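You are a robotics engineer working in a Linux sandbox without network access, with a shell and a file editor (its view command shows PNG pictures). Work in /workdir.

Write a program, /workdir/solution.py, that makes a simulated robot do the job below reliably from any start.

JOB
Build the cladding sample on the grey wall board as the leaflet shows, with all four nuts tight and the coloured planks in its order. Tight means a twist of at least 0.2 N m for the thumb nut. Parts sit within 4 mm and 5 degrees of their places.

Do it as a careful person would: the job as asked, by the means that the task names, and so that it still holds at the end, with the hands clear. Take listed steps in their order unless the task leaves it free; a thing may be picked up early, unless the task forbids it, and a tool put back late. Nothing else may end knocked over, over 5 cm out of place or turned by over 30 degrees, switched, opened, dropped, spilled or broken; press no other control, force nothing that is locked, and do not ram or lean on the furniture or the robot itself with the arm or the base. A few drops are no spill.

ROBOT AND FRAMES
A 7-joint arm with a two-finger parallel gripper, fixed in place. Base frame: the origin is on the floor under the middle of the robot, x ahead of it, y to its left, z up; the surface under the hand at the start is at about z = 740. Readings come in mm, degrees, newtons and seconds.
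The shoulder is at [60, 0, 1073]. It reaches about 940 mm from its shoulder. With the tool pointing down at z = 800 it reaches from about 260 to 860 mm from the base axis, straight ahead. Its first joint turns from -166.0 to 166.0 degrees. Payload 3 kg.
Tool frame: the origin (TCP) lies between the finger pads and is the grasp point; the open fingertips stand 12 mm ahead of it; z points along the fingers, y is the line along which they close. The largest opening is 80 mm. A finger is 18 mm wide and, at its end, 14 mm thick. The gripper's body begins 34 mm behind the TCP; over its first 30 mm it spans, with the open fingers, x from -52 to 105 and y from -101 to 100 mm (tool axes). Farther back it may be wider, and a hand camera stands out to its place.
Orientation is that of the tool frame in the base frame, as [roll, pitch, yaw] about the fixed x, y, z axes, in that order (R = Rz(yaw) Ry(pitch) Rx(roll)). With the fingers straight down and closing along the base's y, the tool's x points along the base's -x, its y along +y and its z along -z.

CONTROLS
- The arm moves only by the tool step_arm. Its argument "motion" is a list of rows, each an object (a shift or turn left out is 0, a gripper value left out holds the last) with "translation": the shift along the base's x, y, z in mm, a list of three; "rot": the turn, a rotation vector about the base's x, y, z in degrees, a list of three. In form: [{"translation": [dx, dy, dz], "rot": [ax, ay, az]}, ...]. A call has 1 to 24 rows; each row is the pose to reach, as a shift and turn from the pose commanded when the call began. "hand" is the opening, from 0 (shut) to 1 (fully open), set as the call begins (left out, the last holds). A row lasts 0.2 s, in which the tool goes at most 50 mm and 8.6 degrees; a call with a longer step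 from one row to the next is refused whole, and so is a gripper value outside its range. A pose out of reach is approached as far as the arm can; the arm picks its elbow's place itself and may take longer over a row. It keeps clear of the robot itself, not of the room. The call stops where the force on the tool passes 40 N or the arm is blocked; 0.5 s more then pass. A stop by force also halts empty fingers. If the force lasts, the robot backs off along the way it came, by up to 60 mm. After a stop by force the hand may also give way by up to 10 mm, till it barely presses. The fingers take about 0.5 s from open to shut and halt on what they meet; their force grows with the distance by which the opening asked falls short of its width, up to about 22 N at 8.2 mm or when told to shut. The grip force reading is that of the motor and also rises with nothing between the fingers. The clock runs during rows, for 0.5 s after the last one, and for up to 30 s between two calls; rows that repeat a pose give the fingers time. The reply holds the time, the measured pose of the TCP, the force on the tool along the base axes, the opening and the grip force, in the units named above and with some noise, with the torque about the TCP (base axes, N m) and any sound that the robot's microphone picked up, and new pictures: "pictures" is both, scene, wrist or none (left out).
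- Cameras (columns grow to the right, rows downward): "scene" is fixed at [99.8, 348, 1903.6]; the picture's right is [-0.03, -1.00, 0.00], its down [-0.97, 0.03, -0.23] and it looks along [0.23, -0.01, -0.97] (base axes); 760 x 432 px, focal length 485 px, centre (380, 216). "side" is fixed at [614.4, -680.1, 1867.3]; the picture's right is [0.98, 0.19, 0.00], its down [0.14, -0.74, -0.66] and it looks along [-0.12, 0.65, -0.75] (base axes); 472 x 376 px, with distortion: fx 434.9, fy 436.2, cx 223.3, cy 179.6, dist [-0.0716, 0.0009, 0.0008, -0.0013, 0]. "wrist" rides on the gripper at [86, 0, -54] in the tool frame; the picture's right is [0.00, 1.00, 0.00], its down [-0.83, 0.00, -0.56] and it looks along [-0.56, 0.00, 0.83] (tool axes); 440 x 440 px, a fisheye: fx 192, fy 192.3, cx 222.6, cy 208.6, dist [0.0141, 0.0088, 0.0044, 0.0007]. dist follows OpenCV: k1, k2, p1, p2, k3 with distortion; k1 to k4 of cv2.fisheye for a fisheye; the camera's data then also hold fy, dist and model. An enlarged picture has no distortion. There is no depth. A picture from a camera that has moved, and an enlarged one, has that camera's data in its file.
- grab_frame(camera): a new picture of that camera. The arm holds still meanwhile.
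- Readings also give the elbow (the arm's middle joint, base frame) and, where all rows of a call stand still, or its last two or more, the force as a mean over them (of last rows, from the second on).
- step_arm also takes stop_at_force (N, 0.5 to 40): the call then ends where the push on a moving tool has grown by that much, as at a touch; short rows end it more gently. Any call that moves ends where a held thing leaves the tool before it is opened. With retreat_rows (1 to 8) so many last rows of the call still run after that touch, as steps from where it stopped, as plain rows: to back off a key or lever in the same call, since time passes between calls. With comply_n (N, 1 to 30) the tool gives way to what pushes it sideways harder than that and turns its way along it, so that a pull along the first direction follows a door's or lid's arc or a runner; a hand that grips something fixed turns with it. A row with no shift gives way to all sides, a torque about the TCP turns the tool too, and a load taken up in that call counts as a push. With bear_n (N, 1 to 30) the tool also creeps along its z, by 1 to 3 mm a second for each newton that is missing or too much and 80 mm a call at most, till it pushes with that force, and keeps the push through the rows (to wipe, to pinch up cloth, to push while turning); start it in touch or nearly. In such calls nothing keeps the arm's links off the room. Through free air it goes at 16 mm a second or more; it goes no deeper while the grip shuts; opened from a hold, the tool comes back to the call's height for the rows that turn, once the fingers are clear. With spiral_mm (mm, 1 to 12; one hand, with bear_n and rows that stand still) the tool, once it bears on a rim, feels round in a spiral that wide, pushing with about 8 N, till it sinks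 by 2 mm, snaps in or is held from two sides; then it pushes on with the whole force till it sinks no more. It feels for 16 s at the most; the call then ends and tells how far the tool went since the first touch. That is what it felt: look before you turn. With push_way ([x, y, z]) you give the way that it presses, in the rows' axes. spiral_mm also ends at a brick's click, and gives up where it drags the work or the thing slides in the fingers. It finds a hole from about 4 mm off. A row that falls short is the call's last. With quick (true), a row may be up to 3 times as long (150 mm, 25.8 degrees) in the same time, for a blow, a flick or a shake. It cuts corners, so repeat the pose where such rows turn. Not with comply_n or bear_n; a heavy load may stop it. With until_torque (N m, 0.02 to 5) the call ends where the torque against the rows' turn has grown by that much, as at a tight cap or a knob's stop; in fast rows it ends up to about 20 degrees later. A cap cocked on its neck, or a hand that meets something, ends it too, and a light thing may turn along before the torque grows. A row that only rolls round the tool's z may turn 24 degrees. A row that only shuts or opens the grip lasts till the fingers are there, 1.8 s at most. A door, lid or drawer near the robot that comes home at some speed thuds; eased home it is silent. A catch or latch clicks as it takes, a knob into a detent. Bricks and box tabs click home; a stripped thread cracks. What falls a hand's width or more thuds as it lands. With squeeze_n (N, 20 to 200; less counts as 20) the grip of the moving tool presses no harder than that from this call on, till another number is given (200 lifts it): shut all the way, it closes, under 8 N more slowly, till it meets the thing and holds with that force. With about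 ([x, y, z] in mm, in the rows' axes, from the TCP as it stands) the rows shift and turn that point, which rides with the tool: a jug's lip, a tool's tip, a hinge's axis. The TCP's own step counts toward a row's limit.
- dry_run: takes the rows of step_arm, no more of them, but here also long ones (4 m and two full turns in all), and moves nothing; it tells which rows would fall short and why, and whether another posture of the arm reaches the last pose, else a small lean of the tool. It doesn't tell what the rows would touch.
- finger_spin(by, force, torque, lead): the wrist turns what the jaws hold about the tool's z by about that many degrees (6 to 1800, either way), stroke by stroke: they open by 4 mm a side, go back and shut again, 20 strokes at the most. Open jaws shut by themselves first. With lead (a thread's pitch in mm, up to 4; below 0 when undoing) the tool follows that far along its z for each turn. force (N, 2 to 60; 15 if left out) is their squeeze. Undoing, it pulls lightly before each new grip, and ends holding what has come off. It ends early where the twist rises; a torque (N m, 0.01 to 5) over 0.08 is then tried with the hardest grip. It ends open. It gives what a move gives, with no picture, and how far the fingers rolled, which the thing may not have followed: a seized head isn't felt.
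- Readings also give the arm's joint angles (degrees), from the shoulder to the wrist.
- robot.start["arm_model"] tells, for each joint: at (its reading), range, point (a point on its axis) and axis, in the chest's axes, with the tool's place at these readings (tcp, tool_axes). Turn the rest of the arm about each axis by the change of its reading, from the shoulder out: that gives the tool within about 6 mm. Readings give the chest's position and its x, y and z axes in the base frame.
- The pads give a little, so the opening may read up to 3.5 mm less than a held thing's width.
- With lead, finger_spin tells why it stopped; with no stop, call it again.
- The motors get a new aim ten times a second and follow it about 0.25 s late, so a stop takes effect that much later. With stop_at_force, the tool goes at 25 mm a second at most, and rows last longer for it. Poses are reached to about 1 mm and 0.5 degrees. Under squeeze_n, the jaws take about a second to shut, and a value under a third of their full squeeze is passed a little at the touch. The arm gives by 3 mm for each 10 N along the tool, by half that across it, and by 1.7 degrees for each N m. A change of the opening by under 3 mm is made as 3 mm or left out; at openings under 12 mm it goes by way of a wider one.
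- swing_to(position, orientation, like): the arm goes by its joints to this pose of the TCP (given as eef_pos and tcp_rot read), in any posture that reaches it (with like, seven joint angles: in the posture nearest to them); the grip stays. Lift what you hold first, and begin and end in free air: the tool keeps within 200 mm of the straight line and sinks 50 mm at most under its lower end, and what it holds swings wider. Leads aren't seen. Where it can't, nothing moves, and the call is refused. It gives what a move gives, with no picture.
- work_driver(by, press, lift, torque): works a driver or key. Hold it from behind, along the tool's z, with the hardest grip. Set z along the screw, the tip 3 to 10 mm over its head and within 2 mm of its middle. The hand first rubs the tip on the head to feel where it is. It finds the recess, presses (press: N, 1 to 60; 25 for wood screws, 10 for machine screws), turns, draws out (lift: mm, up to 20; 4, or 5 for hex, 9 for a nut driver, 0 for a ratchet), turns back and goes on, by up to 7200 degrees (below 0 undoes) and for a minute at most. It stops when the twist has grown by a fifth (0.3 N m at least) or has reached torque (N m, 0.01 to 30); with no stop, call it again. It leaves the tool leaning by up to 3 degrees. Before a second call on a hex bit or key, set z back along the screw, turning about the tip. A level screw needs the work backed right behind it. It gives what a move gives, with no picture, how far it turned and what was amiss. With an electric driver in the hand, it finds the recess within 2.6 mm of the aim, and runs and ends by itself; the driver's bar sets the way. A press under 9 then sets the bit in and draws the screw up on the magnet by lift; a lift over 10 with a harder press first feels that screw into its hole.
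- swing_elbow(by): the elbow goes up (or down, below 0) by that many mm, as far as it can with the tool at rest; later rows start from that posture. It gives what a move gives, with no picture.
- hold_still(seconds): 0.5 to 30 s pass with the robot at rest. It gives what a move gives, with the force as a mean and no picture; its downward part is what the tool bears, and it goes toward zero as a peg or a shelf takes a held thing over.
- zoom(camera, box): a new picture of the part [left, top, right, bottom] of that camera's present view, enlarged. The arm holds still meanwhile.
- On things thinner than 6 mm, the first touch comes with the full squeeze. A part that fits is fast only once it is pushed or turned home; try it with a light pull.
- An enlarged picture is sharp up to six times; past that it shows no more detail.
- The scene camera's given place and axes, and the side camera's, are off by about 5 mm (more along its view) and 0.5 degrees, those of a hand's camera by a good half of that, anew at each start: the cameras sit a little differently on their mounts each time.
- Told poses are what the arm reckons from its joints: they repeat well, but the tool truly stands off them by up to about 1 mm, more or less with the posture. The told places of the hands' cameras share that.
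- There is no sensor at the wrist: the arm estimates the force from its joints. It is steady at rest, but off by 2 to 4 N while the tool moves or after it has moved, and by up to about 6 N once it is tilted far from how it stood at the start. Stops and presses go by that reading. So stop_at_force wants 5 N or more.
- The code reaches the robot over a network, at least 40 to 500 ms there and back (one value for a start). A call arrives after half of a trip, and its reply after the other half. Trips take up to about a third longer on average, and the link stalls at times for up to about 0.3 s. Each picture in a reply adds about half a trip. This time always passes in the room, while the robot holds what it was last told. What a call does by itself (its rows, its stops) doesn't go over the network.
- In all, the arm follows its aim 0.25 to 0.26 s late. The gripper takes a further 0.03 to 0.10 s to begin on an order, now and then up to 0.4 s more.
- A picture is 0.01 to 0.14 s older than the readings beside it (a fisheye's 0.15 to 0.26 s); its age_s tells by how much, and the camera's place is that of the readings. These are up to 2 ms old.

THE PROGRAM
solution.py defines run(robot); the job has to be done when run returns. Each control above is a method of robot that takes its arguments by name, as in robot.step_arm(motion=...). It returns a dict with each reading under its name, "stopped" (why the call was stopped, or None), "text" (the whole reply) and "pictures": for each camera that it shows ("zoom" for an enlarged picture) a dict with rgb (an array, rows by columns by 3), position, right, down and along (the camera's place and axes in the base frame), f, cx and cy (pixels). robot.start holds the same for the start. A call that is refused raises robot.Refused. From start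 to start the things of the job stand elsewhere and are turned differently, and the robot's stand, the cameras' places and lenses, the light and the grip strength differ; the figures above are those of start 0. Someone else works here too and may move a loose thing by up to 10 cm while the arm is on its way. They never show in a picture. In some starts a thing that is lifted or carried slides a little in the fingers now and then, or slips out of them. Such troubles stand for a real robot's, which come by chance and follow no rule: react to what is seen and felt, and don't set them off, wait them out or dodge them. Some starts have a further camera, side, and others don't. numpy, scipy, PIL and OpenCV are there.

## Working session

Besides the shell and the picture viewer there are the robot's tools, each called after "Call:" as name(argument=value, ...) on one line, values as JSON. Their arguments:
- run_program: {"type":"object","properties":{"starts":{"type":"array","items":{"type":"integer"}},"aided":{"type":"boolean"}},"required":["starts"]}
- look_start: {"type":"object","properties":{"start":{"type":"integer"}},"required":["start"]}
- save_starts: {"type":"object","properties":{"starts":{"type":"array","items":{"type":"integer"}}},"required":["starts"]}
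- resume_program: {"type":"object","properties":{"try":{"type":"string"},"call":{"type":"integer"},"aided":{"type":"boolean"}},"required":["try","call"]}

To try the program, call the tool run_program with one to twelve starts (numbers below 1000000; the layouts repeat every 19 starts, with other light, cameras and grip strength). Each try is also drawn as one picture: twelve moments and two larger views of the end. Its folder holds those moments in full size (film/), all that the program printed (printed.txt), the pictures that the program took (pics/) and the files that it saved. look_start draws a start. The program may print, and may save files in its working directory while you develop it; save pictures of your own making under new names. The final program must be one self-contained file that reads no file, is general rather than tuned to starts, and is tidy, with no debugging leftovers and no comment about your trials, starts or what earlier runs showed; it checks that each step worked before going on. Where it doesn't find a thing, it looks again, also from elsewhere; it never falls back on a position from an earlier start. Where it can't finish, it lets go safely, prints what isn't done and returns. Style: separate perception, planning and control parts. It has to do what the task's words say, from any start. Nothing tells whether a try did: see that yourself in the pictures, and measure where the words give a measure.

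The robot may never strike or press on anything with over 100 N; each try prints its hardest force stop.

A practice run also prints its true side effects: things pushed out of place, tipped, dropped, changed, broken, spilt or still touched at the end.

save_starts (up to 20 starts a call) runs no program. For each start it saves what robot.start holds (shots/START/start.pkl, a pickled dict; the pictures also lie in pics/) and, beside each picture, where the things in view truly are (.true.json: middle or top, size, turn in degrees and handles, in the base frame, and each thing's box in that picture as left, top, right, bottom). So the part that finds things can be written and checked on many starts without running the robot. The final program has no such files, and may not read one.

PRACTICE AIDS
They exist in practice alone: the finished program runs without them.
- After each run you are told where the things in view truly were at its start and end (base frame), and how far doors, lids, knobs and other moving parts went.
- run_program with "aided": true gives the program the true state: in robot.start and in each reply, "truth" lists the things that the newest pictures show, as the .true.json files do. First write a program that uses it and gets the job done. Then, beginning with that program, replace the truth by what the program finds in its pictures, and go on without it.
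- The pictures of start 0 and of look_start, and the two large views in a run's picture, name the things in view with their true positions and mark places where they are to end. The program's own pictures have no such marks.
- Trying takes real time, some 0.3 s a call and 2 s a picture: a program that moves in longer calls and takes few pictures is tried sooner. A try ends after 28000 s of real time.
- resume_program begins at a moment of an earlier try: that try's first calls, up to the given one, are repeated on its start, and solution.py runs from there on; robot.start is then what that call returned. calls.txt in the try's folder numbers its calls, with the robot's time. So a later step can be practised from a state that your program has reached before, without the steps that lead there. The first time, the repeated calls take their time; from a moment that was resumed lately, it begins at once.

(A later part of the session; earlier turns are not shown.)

```bash
cd /workdir; for r in 011_start18 012_start16 013_start16 014_start16; do echo "=== $r"; tail -n +2 runs/$r/solution.py | cut -c1-230; done | head -90; tail -45 runs/014_start16/printed.txt | cut -c1-220
```

```text
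=== 011_start18
from ex import *
def fixed(a,name,cam,X,rad):
    p=a.r.start['pictures'][cam]; p=dict(p); p.pop('model',None); c=project(p,X)[0]; h=p['f']*rad/np.linalg.norm(X-p['position']); H,W=p['rgb'].shape[:2]
    a.shot(name,[c[0]-h*W/H,c[1]-h,c[0]+h*W/H,c[1]+h],cam)
def run(robot):
    a=Arm(robot); S=robot.start['pictures']['side']; print(S['position'],S['along'])
    P=np.array([480,-50,1300.])
    for yaw in (0,90,180):
        a.go(P,down(yaw)); fixed(a,f'v{yaw}','side',a.p-a.R[:,2]*70,130)
    d=S['position']-P; d/=np.linalg.norm(d); z=np.array([0,0,-1.]); z-=d*(z@d); z/=np.linalg.norm(z)
    a.go(P,down(0))
    for k,s in enumerate((1,-1)):
        y=d*s; R=np.c_[np.cross(y,z),y,z]
        a.go(P,R); fixed(a,f'w{k}','side',a.p-a.R[:,2]*70,130); print(a.last['text'])
    a.save()
=== 012_start16
from xp import *
def run(robot):
    x=X(robot,16); a=x.a
    try:
        x.calibrate()
        pad=min(x.P('pad'),key=lambda p:np.hypot(p[0,3]-280,p[1,3]-497))
        rel=x.pick(PAD,pad,tool_pose((0,0,14),90),40,'pad')
        goal=flat(-90,89,0,0); x.place(PAD,rel,goal,24,'pad'); x.release(40); x.measure(PAD,x.board@goal,'pad_placed'); print(xyzw(x.board@goal))
        br=min(x.P('bracket'),key=lambda p:np.hypot(p[0,3]-295,p[1,3]-613))
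        rel=x.pick(BRACKET,br,tool_pose((0,-19,33),90),40,'brk')
        goal=flat(-90,75.5,10,0); x.place(BRACKET,rel,goal,14,'brk'); x.release(40); x.measure(BRACKET,x.board@goal,'brk_placed'); print(xyzw(x.board@goal))
        a.move(tool_pose((380,300,900),45),rest=1); v=a.look(); save('my_nuts.png',v.rgb)
        pickle.dump((a.mount,a.told_mount,x.board),open('/workdir/dev/state.pkl','wb'))
    finally: x.dump()
=== 013_start16
from xp import *
def brief(r): return {k:v for k,v in r.items() if k not in('pictures','text','chest position','chest axes','elbow','joint angles')}
def run(robot):
    x=X(robot,16); a=x.a
    a.mount,a.told_mount,x.board=pickle.load(open('/workdir/dev/state.pkl','rb'))
    try:
        v=a.look()
        G=grid(200,3)+[350,260,757]; G=G[v.sees(G)]; c=v.sample(v.levels,v.project(G)[None])[0]
        m=(c[:,0]>2*c[:,2])&(c[:,1]>1.6*c[:,2])&(c[:,1]>70); G=G[m]
        p=G[np.argmin(np.linalg.norm(G[:,:2]-[350,260],axis=1))]; p=G[np.linalg.norm(G-p,axis=1)<30].mean(0); print(p)
        nut=flat(p[0],p[1],740,45)
        rel=x.pick(NUT,nut,tool_pose((0,0,18),0),28,'nut')
        goal=flat(-90,98,24,90); t,rel=x.place(NUT,rel,goal,0,'nut')
        print('z rel',a.pose[2,3]-t[2,3])
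        r=robot.finger_spin(by=360,lead=1.25); a._read(r); print(r['text']); print(xyzw(inverse(t)@a.pose))
        v=a.look(transform(x.board@goal,NUT.corners*2)); save('my_n1.png',v.rgb)
        r=robot.finger_spin(by=1080,lead=1.25,torque=0.3); a._read(r); print(r['text']); print(xyzw(inverse(t)@a.pose))
        v=a.look(transform(x.board@goal,NUT.corners*2)); save('my_n2.png',v.rgb)
    finally: x.dump()
=== 014_start16
from xp import *
def run(robot):
    st=pickle.load(open('/workdir/dev/state.pkl','rb'))
    x=X(robot,16) if 'wrist' in robot.start['pictures'] else None
    if x is None:
        robot.start['pictures']=robot.grab_frame(camera='wrist')['pictures']; x=X(robot,16)
    a=x.a; a.mount,a.told_mount,x.board=st
    try:
        base=a.pose.copy(); yaw=tool_yaw(base); p=base[:3,3].copy(); z0=p[2]
        nut=moved_to(flat(0,0,0,0),p-[0,0,17.5])
        def at(ang,z): return tool_pose((p[0],p[1],z),yaw+ang)
        def rows(a0,a1,z0,z1,step):
            n=int(np.ceil(abs(a1-a0)/step)); return [at(a0+(a1-a0)*i/n,z0+(z1-z0)*i/n) for i in range(1,n+1)]
        z=z0; t0=time.time()
        a.follow(rows(0,50,z,z-1,8))
        z-=1
        for k in range(40):
            st=a.follow(rows(50,-50,z,z-.35,8),until_torque=0.3); z-=.35
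            ang=wrap(tool_yaw(a.pose)-yaw)
            print(k,a.reply['time'],'ang',round(ang,1),'dp',a.pose[:3,3]-p,'F',a.force,'T',a.torque,a.reply.get('sound'),st and st[:70])
            a.set_opening(33,rows=2)
            a.follow(rows(ang,50,z,z,8)+[at(50,z)])
            if k%5==0 or st:
                v=a.look(transform(nut,NUT.corners*1.5)); f=fit_pose([v],NUT,nut,(1,1,3,0,0,0),slack=2); nut=f.pose
                print('   nut',nut[:3,3]-p,round(f.support,2),round(nut[2,3],2)); x.show(v,[(NUT,nut)],'n')
                z=nut[2,3]+18
            if st: 
                cnt=globals().get('cnt',0)+1; globals()['cnt']=cnt
                if cnt>=3: break
            a.set_opening(0,rows=3)
        print(time.time()-t0)
        a.move(shift(0,0,80)@a.pose)
    finally: x.dump()
0 112.6 ang -50.3 dp [-1.3  1.3 -2.7] F [-3.   4.1 -0.7] T [-0.04 -0.3   0.06] None None
   nut [  0.72   3.14 -20.59] 0.86 780.91
1 121.9 ang -49.5 dp [-0.3  1.  -1.9] F [-2.2  2.4 -0.2] T [-0.09 -0.04 -0.01] None None
2 131.3 ang -50.0 dp [-1.5  1.2 -2.9] F [-2.1  2.4  0.2] T [-0.04  0.1  -0.05] None None
3 140.6 ang -49.7 dp [-1.9  1.5 -4.2] F [-4.4  3.2 -1.1] T [-0.23  0.13  0.05] None None
4 149.8 ang -50.3 dp [-0.9  1.5 -3.5] F [-2.1  5.1 -0.1] T [-0.21 -0.04  0.03] None None
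5 159.3 ang -50.1 dp [-2.   1.6 -4.7] F [-3.4  3.5 -0.4] T [-0.14 -0.18 -0.09] None None
   nut [  2.31   3.16 -22.45] 0.85 779.05
6 169.7 ang -50.0 dp [-0.9  1.8 -3.7] F [-0.4  2.6  0.5] T [-0.21 -0.06  0.03] None None
7 178.7 ang -50.2 dp [-1.3  1.3 -5. ] F [-1.3  4.  -1.3] T [-0.14 -0.19  0.04] None None
8 188.1 ang -50.3 dp [-0.9  1.4 -5.3] F [-1.4  3.  -0.1] T [-0.1  -0.13 -0.03] None None
9 197.9 ang -50.1 dp [-1.6  1.5 -6.1] F [-2.4  2.1 -0.5] T [0.03 0.04 0.01] None None
10 206.9 ang -50.2 dp [-1.5  1.4 -6.1] F [-1.   4.3 -1.2] T [-0.19 -0.09  0.01] None None
   nut [  0.48   3.97 -24.09] 0.9 777.41
11 216.3 ang -49.9 dp [-0.9  1.4 -6.3] F [-6.4  1.8  0.3] T [-0.2  -0.33  0.02] None None
12 225.8 ang -49.6 dp [-1.9  1.5 -7.1] F [-6.6  2.4 -1.1] T [-0.12 -0.06  0.06] None None
13 236.1 ang -49.9 dp [-0.9  1.6 -6.7] F [-2.7  4.8 -0.5] T [-0.26 -0.14 -0.09] None None
14 245.5 ang -50.1 dp [-0.9  1.6 -7.8] F [ 0.1  1.8 -2.8] T [ 0.16 -0.04  0.1 ] None None
15 254.9 ang -50.0 dp [-1.8  1.5 -7.3] F [-1.9  4.5  2.5] T [-0.16 -0.15  0.06] None None
   nut [  1.93   3.31 -25.57] 0.84 775.93
16 264.5 ang -50.0 dp [-2.4  1.7 -9.3] F [-3.8  5.4 -5.1] T [-0.18 -0.13  0.08] None None
17 274.1 ang -49.7 dp [-1.5  1.9 -6.6] F [-6.1  2.5  3.3] T [-0.13 -0.11 -0.03] None None
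18 284.6 ang -49.9 dp [ -1.9   1.7 -10. ] F [-3.3  2.1 -1.1] T [ 0.18 -0.3   0.01] None None
19 294.9 ang -49.8 dp [ 0.2  1.7 -8. ] F [1.3 4.5 0.1] T [-0.17 -0.2  -0.01] None None
20 304.2 ang -49.6 dp [ -2.5   1.6 -10.2] F [-3.3  3.4 -1.1] T [-0.07 -0.12  0.03] None None
   nut [  1.19   3.2  -27.08] 0.85 774.42
21 313.8 ang -49.7 dp [-2.2  1.6 -9.5] F [-6.   3.6 -1. ] T [ 0.   -0.27  0.12] None None
22 323.2 ang -49.9 dp [-1.4  2.  -9.9] F [-3.5  2.  -0.2] T [-0.17 -0.05  0.16] None None
23 332.6 ang -49.6 dp [ -1.6   2.1 -10.4] F [-0.1  5.5  0.4] T [-0.24 -0.18  0.06] None None
24 340.4 ang 32.4 dp [ 0.6 -1.8 -9.7] F [ 2.1  1.5 -1.5] T [-0.14  0.08 -0.15] None stopped in row 3: the torque grew by the amount asked; the commanded p
   nut [  2.49   3.22 -28.11] 0.9 773.39
25 345.7 ang 33.0 dp [  0.3  -0.9 -10.3] F [ 0.1  1.2 -0.4] T [-0.27  0.08 -0.11] None stopped in row 3: the torque grew by the amount asked; the commanded p
   nut [  1.79   3.26 -28.25] 0.88 773.25
26 354.3 ang -50.1 dp [  0.    1.3 -10.4] F [-1.4  5.3 -0.1] T [-0.34 -0.07  0.02] None None
27 362.4 ang 30.5 dp [ -0.6  -0.1 -10.6] F [-2.   1.3 -0.9] T [-0.23 -0.14  0.04] None stopped in row 3: the torque grew by the amount asked; the commanded p
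   nut [  0.66   3.13 -28.07] 0.86 773.43
466.20292019844055
```

```bash
cd /workdir; grep -h -o "stopped in[^\[]*" runs/*/printed.txt | sort | uniq -c | sort -rn | head -8 | cut -c1-400; grep -h -i "dry\|fall short\|reach" runs/*/printed.txt | head -8 | cut -c1-400; head -5 runs/014_start16/calls.txt | cut -c1-200; grep -h "mean" runs/*/printed.txt | head -3 | cut -c1-400
```

```text
      4 stopped in row 8: the force on the tool changed by as much as was asked; the commanded pose now lies on the row's line, as far along as the tool got
      4 stopped in row 15: the force on the tool changed by as much as was asked; the commanded pose now lies on the row's line, as far along as the tool got
      3 stopped in row 3: the torque grew by the amount asked; the commanded p
      2 stopped in row 7: the force on the tool changed by as much as was asked; the commanded pose now lies on the row's line, as far along as the tool got
      2 stopped in row 6: the force on the tool changed by as much as was asked; the commanded pose now lies on the row's line, as far along as the tool got
      2 stopped in row 3: the arm was blocked (forearm on something outside); the commanded pose is now the measured one
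      2 stopped in row 14: the force on the tool passed its limit at 40 N (the readings are from after the stop); the commanded pose is now the measured one
      2 stopped in row 14: the force on the tool changed by as much as was asked; the commanded pose now lies on the row's line, as far along as the tool got
out of reach, approached as far as the arm can: row 11 (row 11: joint 5 at its end (1 is at the shoulder); short by 13.0 mm and 7.0 degrees)
out of reach, approached as far as the arm can: row 2 (row 2: joint 5 at its end (1 is at the shoulder); short by 2.0 mm and 8.0 degrees)
0 0 {'stopped': None, 'text': 'would fall short: row 5, 6, 7, 8, 9, 10, 11, 12, 13, 14 (row 5: joint 1 at its end (1 is at the shoulder); short by 4.0 mm and 0.0 degrees; no clear posture reaches the last pose from here)', 'would fall short': 'row 5, 6, 7, 8, 9, 10, 11, 12, 13, 14 (row 5: joint 1 at its end (1 is at the shoulder); short by 4.0 mm and 0.0 degrees; no clear posture reaches the last 
0 180 {'stopped': None, 'text': 'would fall short: row 5, 6, 7, 8, 9, 10, 11, 12, 13, 14 (row 5: joint 1 at its end (1 is at the shoulder); short by 4.0 mm and 0.0 degrees; no clear posture reaches the last pose from here)', 'would fall short': 'row 5, 6, 7, 8, 9, 10, 11, 12, 13, 14 (row 5: joint 1 at its end (1 is at the shoulder); short by 4.0 mm and 0.0 degrees; no clear posture reaches the las
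15 0 {'stopped': None, 'text': 'would fall short: row 10, 11, 12, 13, 14 (row 10: joint 1, 2 at its end (1 is at the shoulder); short by 8.0 mm and 0.0 degrees; no clear posture reaches the last pose from here)', 'would fall short': 'row 10, 11, 12, 13, 14 (row 10: joint 1, 2 at its end (1 is at the shoulder); short by 8.0 mm and 0.0 degrees; no clear posture reaches the last pose from here)', 'pi
15 180 {'stopped': None, 'text': 'would fall short: row 10, 11, 12, 13, 14 (row 10: joint 1 at its end (1 is at the shoulder); short by 9.0 mm and 0.0 degrees; no clear posture reaches the last pose from here)', 'would fall short': 'row 10, 11, 12, 13, 14 (row 10: joint 1 at its end (1 is at the shoulder); short by 9.0 mm and 0.0 degrees; no clear posture reaches the last pose from here)', 'pictur
30 0 {'stopped': None, 'text': 'would fall short: row 13, 14 (row 13: joint 1, 2 at its end (1 is at the shoulder); short by 7.0 mm and 0.0 degrees; no clear posture reaches the last pose from here)', 'would fall short': 'row 13, 14 (row 13: joint 1, 2 at its end (1 is at the shoulder); short by 7.0 mm and 0.0 degrees; no clear posture reaches the last pose from here)', 'pictures': {}}
30 180 {'stopped': None, 'text': 'would fall short: row 2, 3, 4, 13, 14 (row 2: joint 3, 7 at its end (1 is at the shoulder); short by 34.0 mm and 4.0 degrees; no clear posture reaches the last pose from here)', 'would fall short': 'row 2, 3, 4, 13, 14 (row 2: joint 3, 7 at its end (1 is at the shoulder); short by 34.0 mm and 4.0 degrees; no clear posture reaches the last pose from here)', 'pictur
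1 0.8 s step_arm
2 3.2 s step_arm
3 3.3 s zoom
4 5.3 s step_arm
5 5.4 s zoom
mean force: [-1.06, 0.27, -0.41]
mean force: [-0.62, 0.36, -1.1]
mean force: [0.6, 0.06, -1.59]
```

```bash
cd /workdir; grep -l "forearm" runs/*/printed.txt; f=$(grep -l "forearm" runs/*/printed.txt | head -1); d=$(dirname $f); cut -c1-200 $d/solution.py | head -50; grep -n -B12 -A8 "forearm" $f | cut -c1-260 | head -50
```

```text
runs/009_start5/printed.txt
import sys; sys.path.insert(0,'/workdir/dev')
from ex import *
def run(robot):
    a=Arm(robot); Rb=Rz(-45); O=np.array([60,0,0.])
    def W(u,v,z): return O+Rb@[u,v,z]
    def rep(n):
        print(n,((a.p-O)@Rb).round(1),a.last['joint angles'],a.last['contact_force'],a.last['stopped'])
    def up():
        a.upd(robot.swing_elbow(by=200)); print('elbow',a.last['joint angles'],a.last['text'][-150:])
    a.go(W(-150,560,900),down(45)); up()
    a.go(W(-230,560,900)); a.go(W(-400,560,900),step=10,stop_at_force=6); rep('wall y-side')
    a.go(W(-200,560,900)); a.go(W(-200,560,900),down(135)); up(); a.go(W(-290,560,900));  a.go(W(-420,560,900),step=10,stop_at_force=6); rep('wall -x side')
    a.go(W(-200,560,900)); a.go(W(-100,560,950)); a.go(W(-100,560,950),down(225)); up()
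    # support function of the hand, on the bare table at the front
    for tilt in (0,30,45,55,62):
        R=Ro.from_rotvec(Rb@[tilt,0,0],degrees=True).as_matrix()@down(225)
        a.go(W(186,670,900),down(225)); a.go(W(186,670,900),R,hand=0); up(); a.go(W(186,670,820)); a.go(W(186,670,750),step=4,stop_at_force=5); rep(f'tilt {tilt}'); print(a.last['tcp_rot'])
        a.shot(f't{tilt}',cam='side')
        a.go(W(186,670,900))
30-tilt 45 [186.7 669.3 774.9] [10.0, 53.6, 15.2, 110.6, -20.7, -24.7, -188.1] [-1.7, 1.3, 0.0] stopped in row 14: the force on the tool passed its limit at 40 N (the readings are from after the stop); the commanded pose is now the measured one
31-[179.8, -44.8, 44.9]
32-elbow [3.0, 41.0, 21.3, 118.8, -25.6, -29.3, -183.5] arm can: row 1
33-chest position: [0.0, 0.0, 1073.0]
34-chest axes: [[1.0, 0.0, 0.0], [0.0, 1.0, 0.0], [0.0, 0.0, 1.0]]
35-stops so far: 1, the hardest at 40 N
36-tilt 55 [187.5 670.9 797.3] [-3.6, 59.2, 31.5, 112.8, -13.6, -32.7, -208.2] [-2.7, 2.1, -2.2] None
37-[-179.2, -54.6, 44.9]
38-elbow [-32.5, 64.8, 63.2, 102.8, -162.2, 12.2, -79.3] arm can: row 1
39-chest position: [0.0, 0.0, 1073.0]
40-chest axes: [[1.0, 0.0, 0.0], [0.0, 1.0, 0.0], [0.0, 0.0, 1.0]]
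41-stops so far: 1, the hardest at 40 N
42:STOP stopped in row 3: the arm was blocked (forearm on something outside); the commanded pose is now the measured one
43:tilt 62 [187.  669.1 833.2] [-37.4, 85.0, 67.1, 101.9, -162.7, 17.8, -99.1] [-2.3, 1.4, -1.4] stopped in row 3: the arm was blocked (forearm on something outside); the commanded pose is now the measured one
44-[179.1, -62.6, 45.2]
```

```bash
cd /workdir; grep -E "^(tilt|wall)" runs/009_start5/printed.txt | cut -c1-200; grep -n "def down" -A2 dev/ex.py; grep -h -E "^(palm|finger|tip)" runs/016*/printed.txt | cut -c1-100; ls runs/009_start5 runs/010_start18; tail -n +2 runs/010_start18/solution.py | cut -c1-220; grep -v "^STOP" runs/010_start18/printed.txt | cut -c1-170 | head -30
```

```text
wall y-side [-288.4  560.2  900. ] [51.0, 28.1, 22.8, 108.7, -14.5, 46.0, 36.6] [0.4, -0.6, -1.8] stopped in row 7: the force on the tool changed by as much as was asked; the commanded pose now lies o
wall -x side [-340.6  559.8  900.4] [50.8, 33.3, 28.6, 102.2, -20.1, 49.4, -46.3] [0.6, -1.4, -0.8] stopped in row 6: the force on the tool changed by as much as was asked; the commanded pose now lies
tilt 0 [186.2 670.5 772.3] [32.4, 49.6, -3.4, 89.4, 3.9, 41.2, -197.9] [-1.1, -0.8, 1.0] stopped in row 15: the force on the tool changed by as much as was asked; the commanded pose now lies on the ro
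tilt 30 [185.7 670.1 775.1] [11.5, 48.6, 15.3, 108.4, -19.1, -3.4, -186.6] [-1.3, -0.2, -2.1] stopped in row 14: the force on the tool changed by as much as was asked; the commanded pose now lies on t
tilt 45 [186.7 669.3 774.9] [10.0, 53.6, 15.2, 110.6, -20.7, -24.7, -188.1] [-1.7, 1.3, 0.0] stopped in row 14: the force on the tool passed its limit at 40 N (the readings are from after the stop); t
tilt 55 [187.5 670.9 797.3] [-3.6, 59.2, 31.5, 112.8, -13.6, -32.7, -208.2] [-2.7, 2.1, -2.2] None
tilt 62 [187.  669.1 833.2] [-37.4, 85.0, 67.1, 101.9, -162.7, 17.8, -99.1] [-2.3, 1.4, -1.4] stopped in row 3: the arm was blocked (forearm on something outside); the commanded pose is now the measur
5:def down(yaw,tilt=0): return Rz(yaw)@DOWN@Ro.from_euler('y',tilt,degrees=True).as_matrix()
6-class Arm:
7-    def __init__(s,robot):
fingers [ 2.21 -1.27 -0.44 -0.   -0.    0.13] 0.9875
tip touch 12.735624843860478 [ 0.3  0.9 -1.2]
palm 0 28 none [-13.08   0.2  -30.43]
palm 0 38 none [-21.82  -0.54 -35.59]
palm 0 48 none [-29.86   0.07 -41.36]
palm 0 58 hit [-39.39  -0.16 -44.52]
palm 0 68 hit [-51.52  -0.2  -44.61]
palm 0 78 hit [-57.16  -0.14 -55.65]
palm 90 28 none [-13.3  -89.73 -29.91]
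palm 90 38 none [-21.71 -90.22 -36.15]
palm 90 48 none [-29.6  -90.36 -41.28]
palm 90 58 none [-37.66 -89.87 -47.27]
palm 90 68 none [-45.84 -89.79 -52.85]
palm 90 78 none [-53.73 -90.29 -58.6 ]
fingers [-1.25 -0.63  0.12 -0.    0.    0.44] 1.0
tip touch 12.075347518172862 [-2.2 -0.1  0.9]
palm 45 28 none [-12.98 -45.29 -29.99]
palm 45 38 none [-21.24 -45.26 -35.77]
palm 45 48 none [-29.34 -45.14 -41.57]
palm 45 58 hit [-41.08 -45.54 -43.07]
palm 45 68 hit [-52.61 -45.07 -42.72]
palm 45 78 hit [-59.4  -45.19 -52.72]
palm 105 28 none [ -13.57 -105.31  -29.42]
palm 105 38 none [ -22.07 -105.51  -35.37]
palm 105 48 none [ -30.13 -104.96  -40.79]
palm 105 58 none [ -38.5  -105.46  -46.5 ]
palm 105 68 none [ -47.19 -105.39  -52.47]
palm 105 78 none [ -54.81 -104.97  -57.93]
fingers [ 0.43 -2.08 -0.62  0.   -0.   -0.29] 1.0
tip touch 12.927239195628772 [-1.2 -0.5 -1.1]
finger 15 hit [  0.02 -15.63  -0.75]
finger 17 hit [ -0.3  -17.22  -7.84]
finger 19 hit [  0.15 -19.96 -12.62]
finger 21 hit [  0.   -21.73 -15.65]
finger 23 none [ -0.39 -23.72 -18.9 ]
finger 25 none [ -0.17 -24.67 -19.84]
finger 27 none [ -0.48 -26.81 -19.73]
finger 29 none [ -0.47 -29.14 -19.41]
finger x 11 hit [10.49 -6.68 12.89]
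finger x 12.5 hit [12.39 -7.6   8.97]
finger x 14 none [ 13.23  -6.86 -19.41]
fingers [-0.77  0.53  0.39 -0.   -0.   -0.01] 1.0
tip touch 12.211085781120573 [ 0.2 -1.9 -0.2]
runs/009_start5:
calls.txt
film
film.png
my_t0.png
my_t30.png
my_t45.png
my_t55.png
my_t62.png
pics
printed.txt
solution.py

runs/010_start18:
calls.txt
film
film.png
my_d750a.png
my_d750b.png
my_d760a.png
my_d760b.png
pics
printed.txt
solution.py
from ex import *
def run(robot):
    a=Arm(robot); O=np.array([60,0,0.])
    def rep(n): print(n,a.p,a.last['tcp_rot'],a.last['joint angles'],a.last['contact_force'],a.last['stopped'])
    def drag(c,top,near,tilt,dist):
        c=np.array([*c,0.])-O; r=np.linalg.norm(c); e=c/r; az=np.degrees(np.arctan2(e[1],e[0]))
        R=Ro.from_rotvec(np.cross(e,[0,0,1])*tilt,degrees=True).as_matrix()@down(az+180)
        t=np.radians(tilt); h=12*np.cos(t)+9*np.sin(t); f=12*np.sin(t)-9*np.cos(t)
        P=lambda rr,z: O+e*rr+[0,0,z]
        a.go(P(600,900),down(az+90)); a.go(P(700,900),down(az+180),hand=0); rep('hub')
        a.go(P(r-near-f-20,850),R); a.go(P(r-near-f,top+h+10),hold=3); rep('over'); a.shot(f'd{top}a')
        a.go(P(r-near-f,top+h-6),step=2,stop_at_force=5); rep('touch')
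        a.go(a.p-[0,0,1.5],hold=3); rep('press')
        r=a.go(a.p-e*dist,step=8,hold=1); rep('dragged'); a.shot(f'd{top}b')
        a.go(a.p+[0,0,100]); a.go(P(700,900),down(az+180)); a.go(P(600,900),down(az+90))
    a.go([600,0,1000],down(0))
    P=np.array([715,2])+Rz(-88)[:2,:2]@[-328,164]
    drag(P,750,8,30,100)
    a.go([650,0,950],down(45))
    P=np.array([715,2])+Rz(-88)[:2,:2]@[350,99]
    drag(P,760,5,20,25)
hub [706.6 269.  899.7] [179.9, 0.2, 22.6] [-2.5, 42.1, 31.3, 89.0, -24.9, 56.2, -166.2] [1.9, 0.3, 0.1] None
over [862.2 333.8 774.3] [-179.9, -30.3, 22.4] [11.2, 80.3, 22.9, 45.5, -35.1, 28.1, -165.9] [0.0, -2.2, -1.1] None
touch [863.  333.4 767.6] [-179.8, -30.2, 22.3] [11.6, 82.1, 23.1, 43.1, -34.7, 28.7, -166.8] [1.2, -0.9, -0.7] stopped in row 8: the force on the tool changed by as much
press [862.5 333.8 767.5] [-179.8, -30.1, 22.4] [11.6, 82.0, 23.1, 43.2, -34.6, 28.8, -166.8] [0.9, -1.3, 1.2] None
dragged [770.4 295.3 765.4] [-179.9, -30.3, 22.3] [8.8, 58.8, 12.1, 86.3, -44.5, 7.3, -147.1] [1.3, -1.4, -2.7] None
hub [ 698.3 -287.1  900.1] [179.8, 0.2, -24.5] [-37.0, 38.4, 15.6, 89.8, -12.3, 53.6, -172.7] [0.4, -0.3, -1.5] None
over [ 825.7 -343.5  783.9] [-179.9, -20.0, -24.1] [-31.4, 70.8, 12.4, 55.1, -17.1, 35.4, -173.0] [0.3, 0.5, 0.0] None
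touch [ 825.7 -344.1  775.4] [-179.9, -20.0, -24.1] [-31.3, 72.2, 12.4, 53.8, -17.1, 35.3, -173.1] [1.7, 1.4, 1.0] stopped in row 8: the force on the tool changed by as m
press [ 825.8 -344.2  775.3] [-179.9, -20.1, -24.1] [-31.3, 72.3, 12.4, 53.7, -17.1, 35.3, -173.1] [0.8, 1.7, 3.8] None
dragged [ 803.4 -334.1  775. ] [-179.9, -20.2, -24.1] [-32.6, 65.3, 11.8, 67.1, -18.4, 28.9, -170.9] [1.3, -0.2, 4.1] None
```

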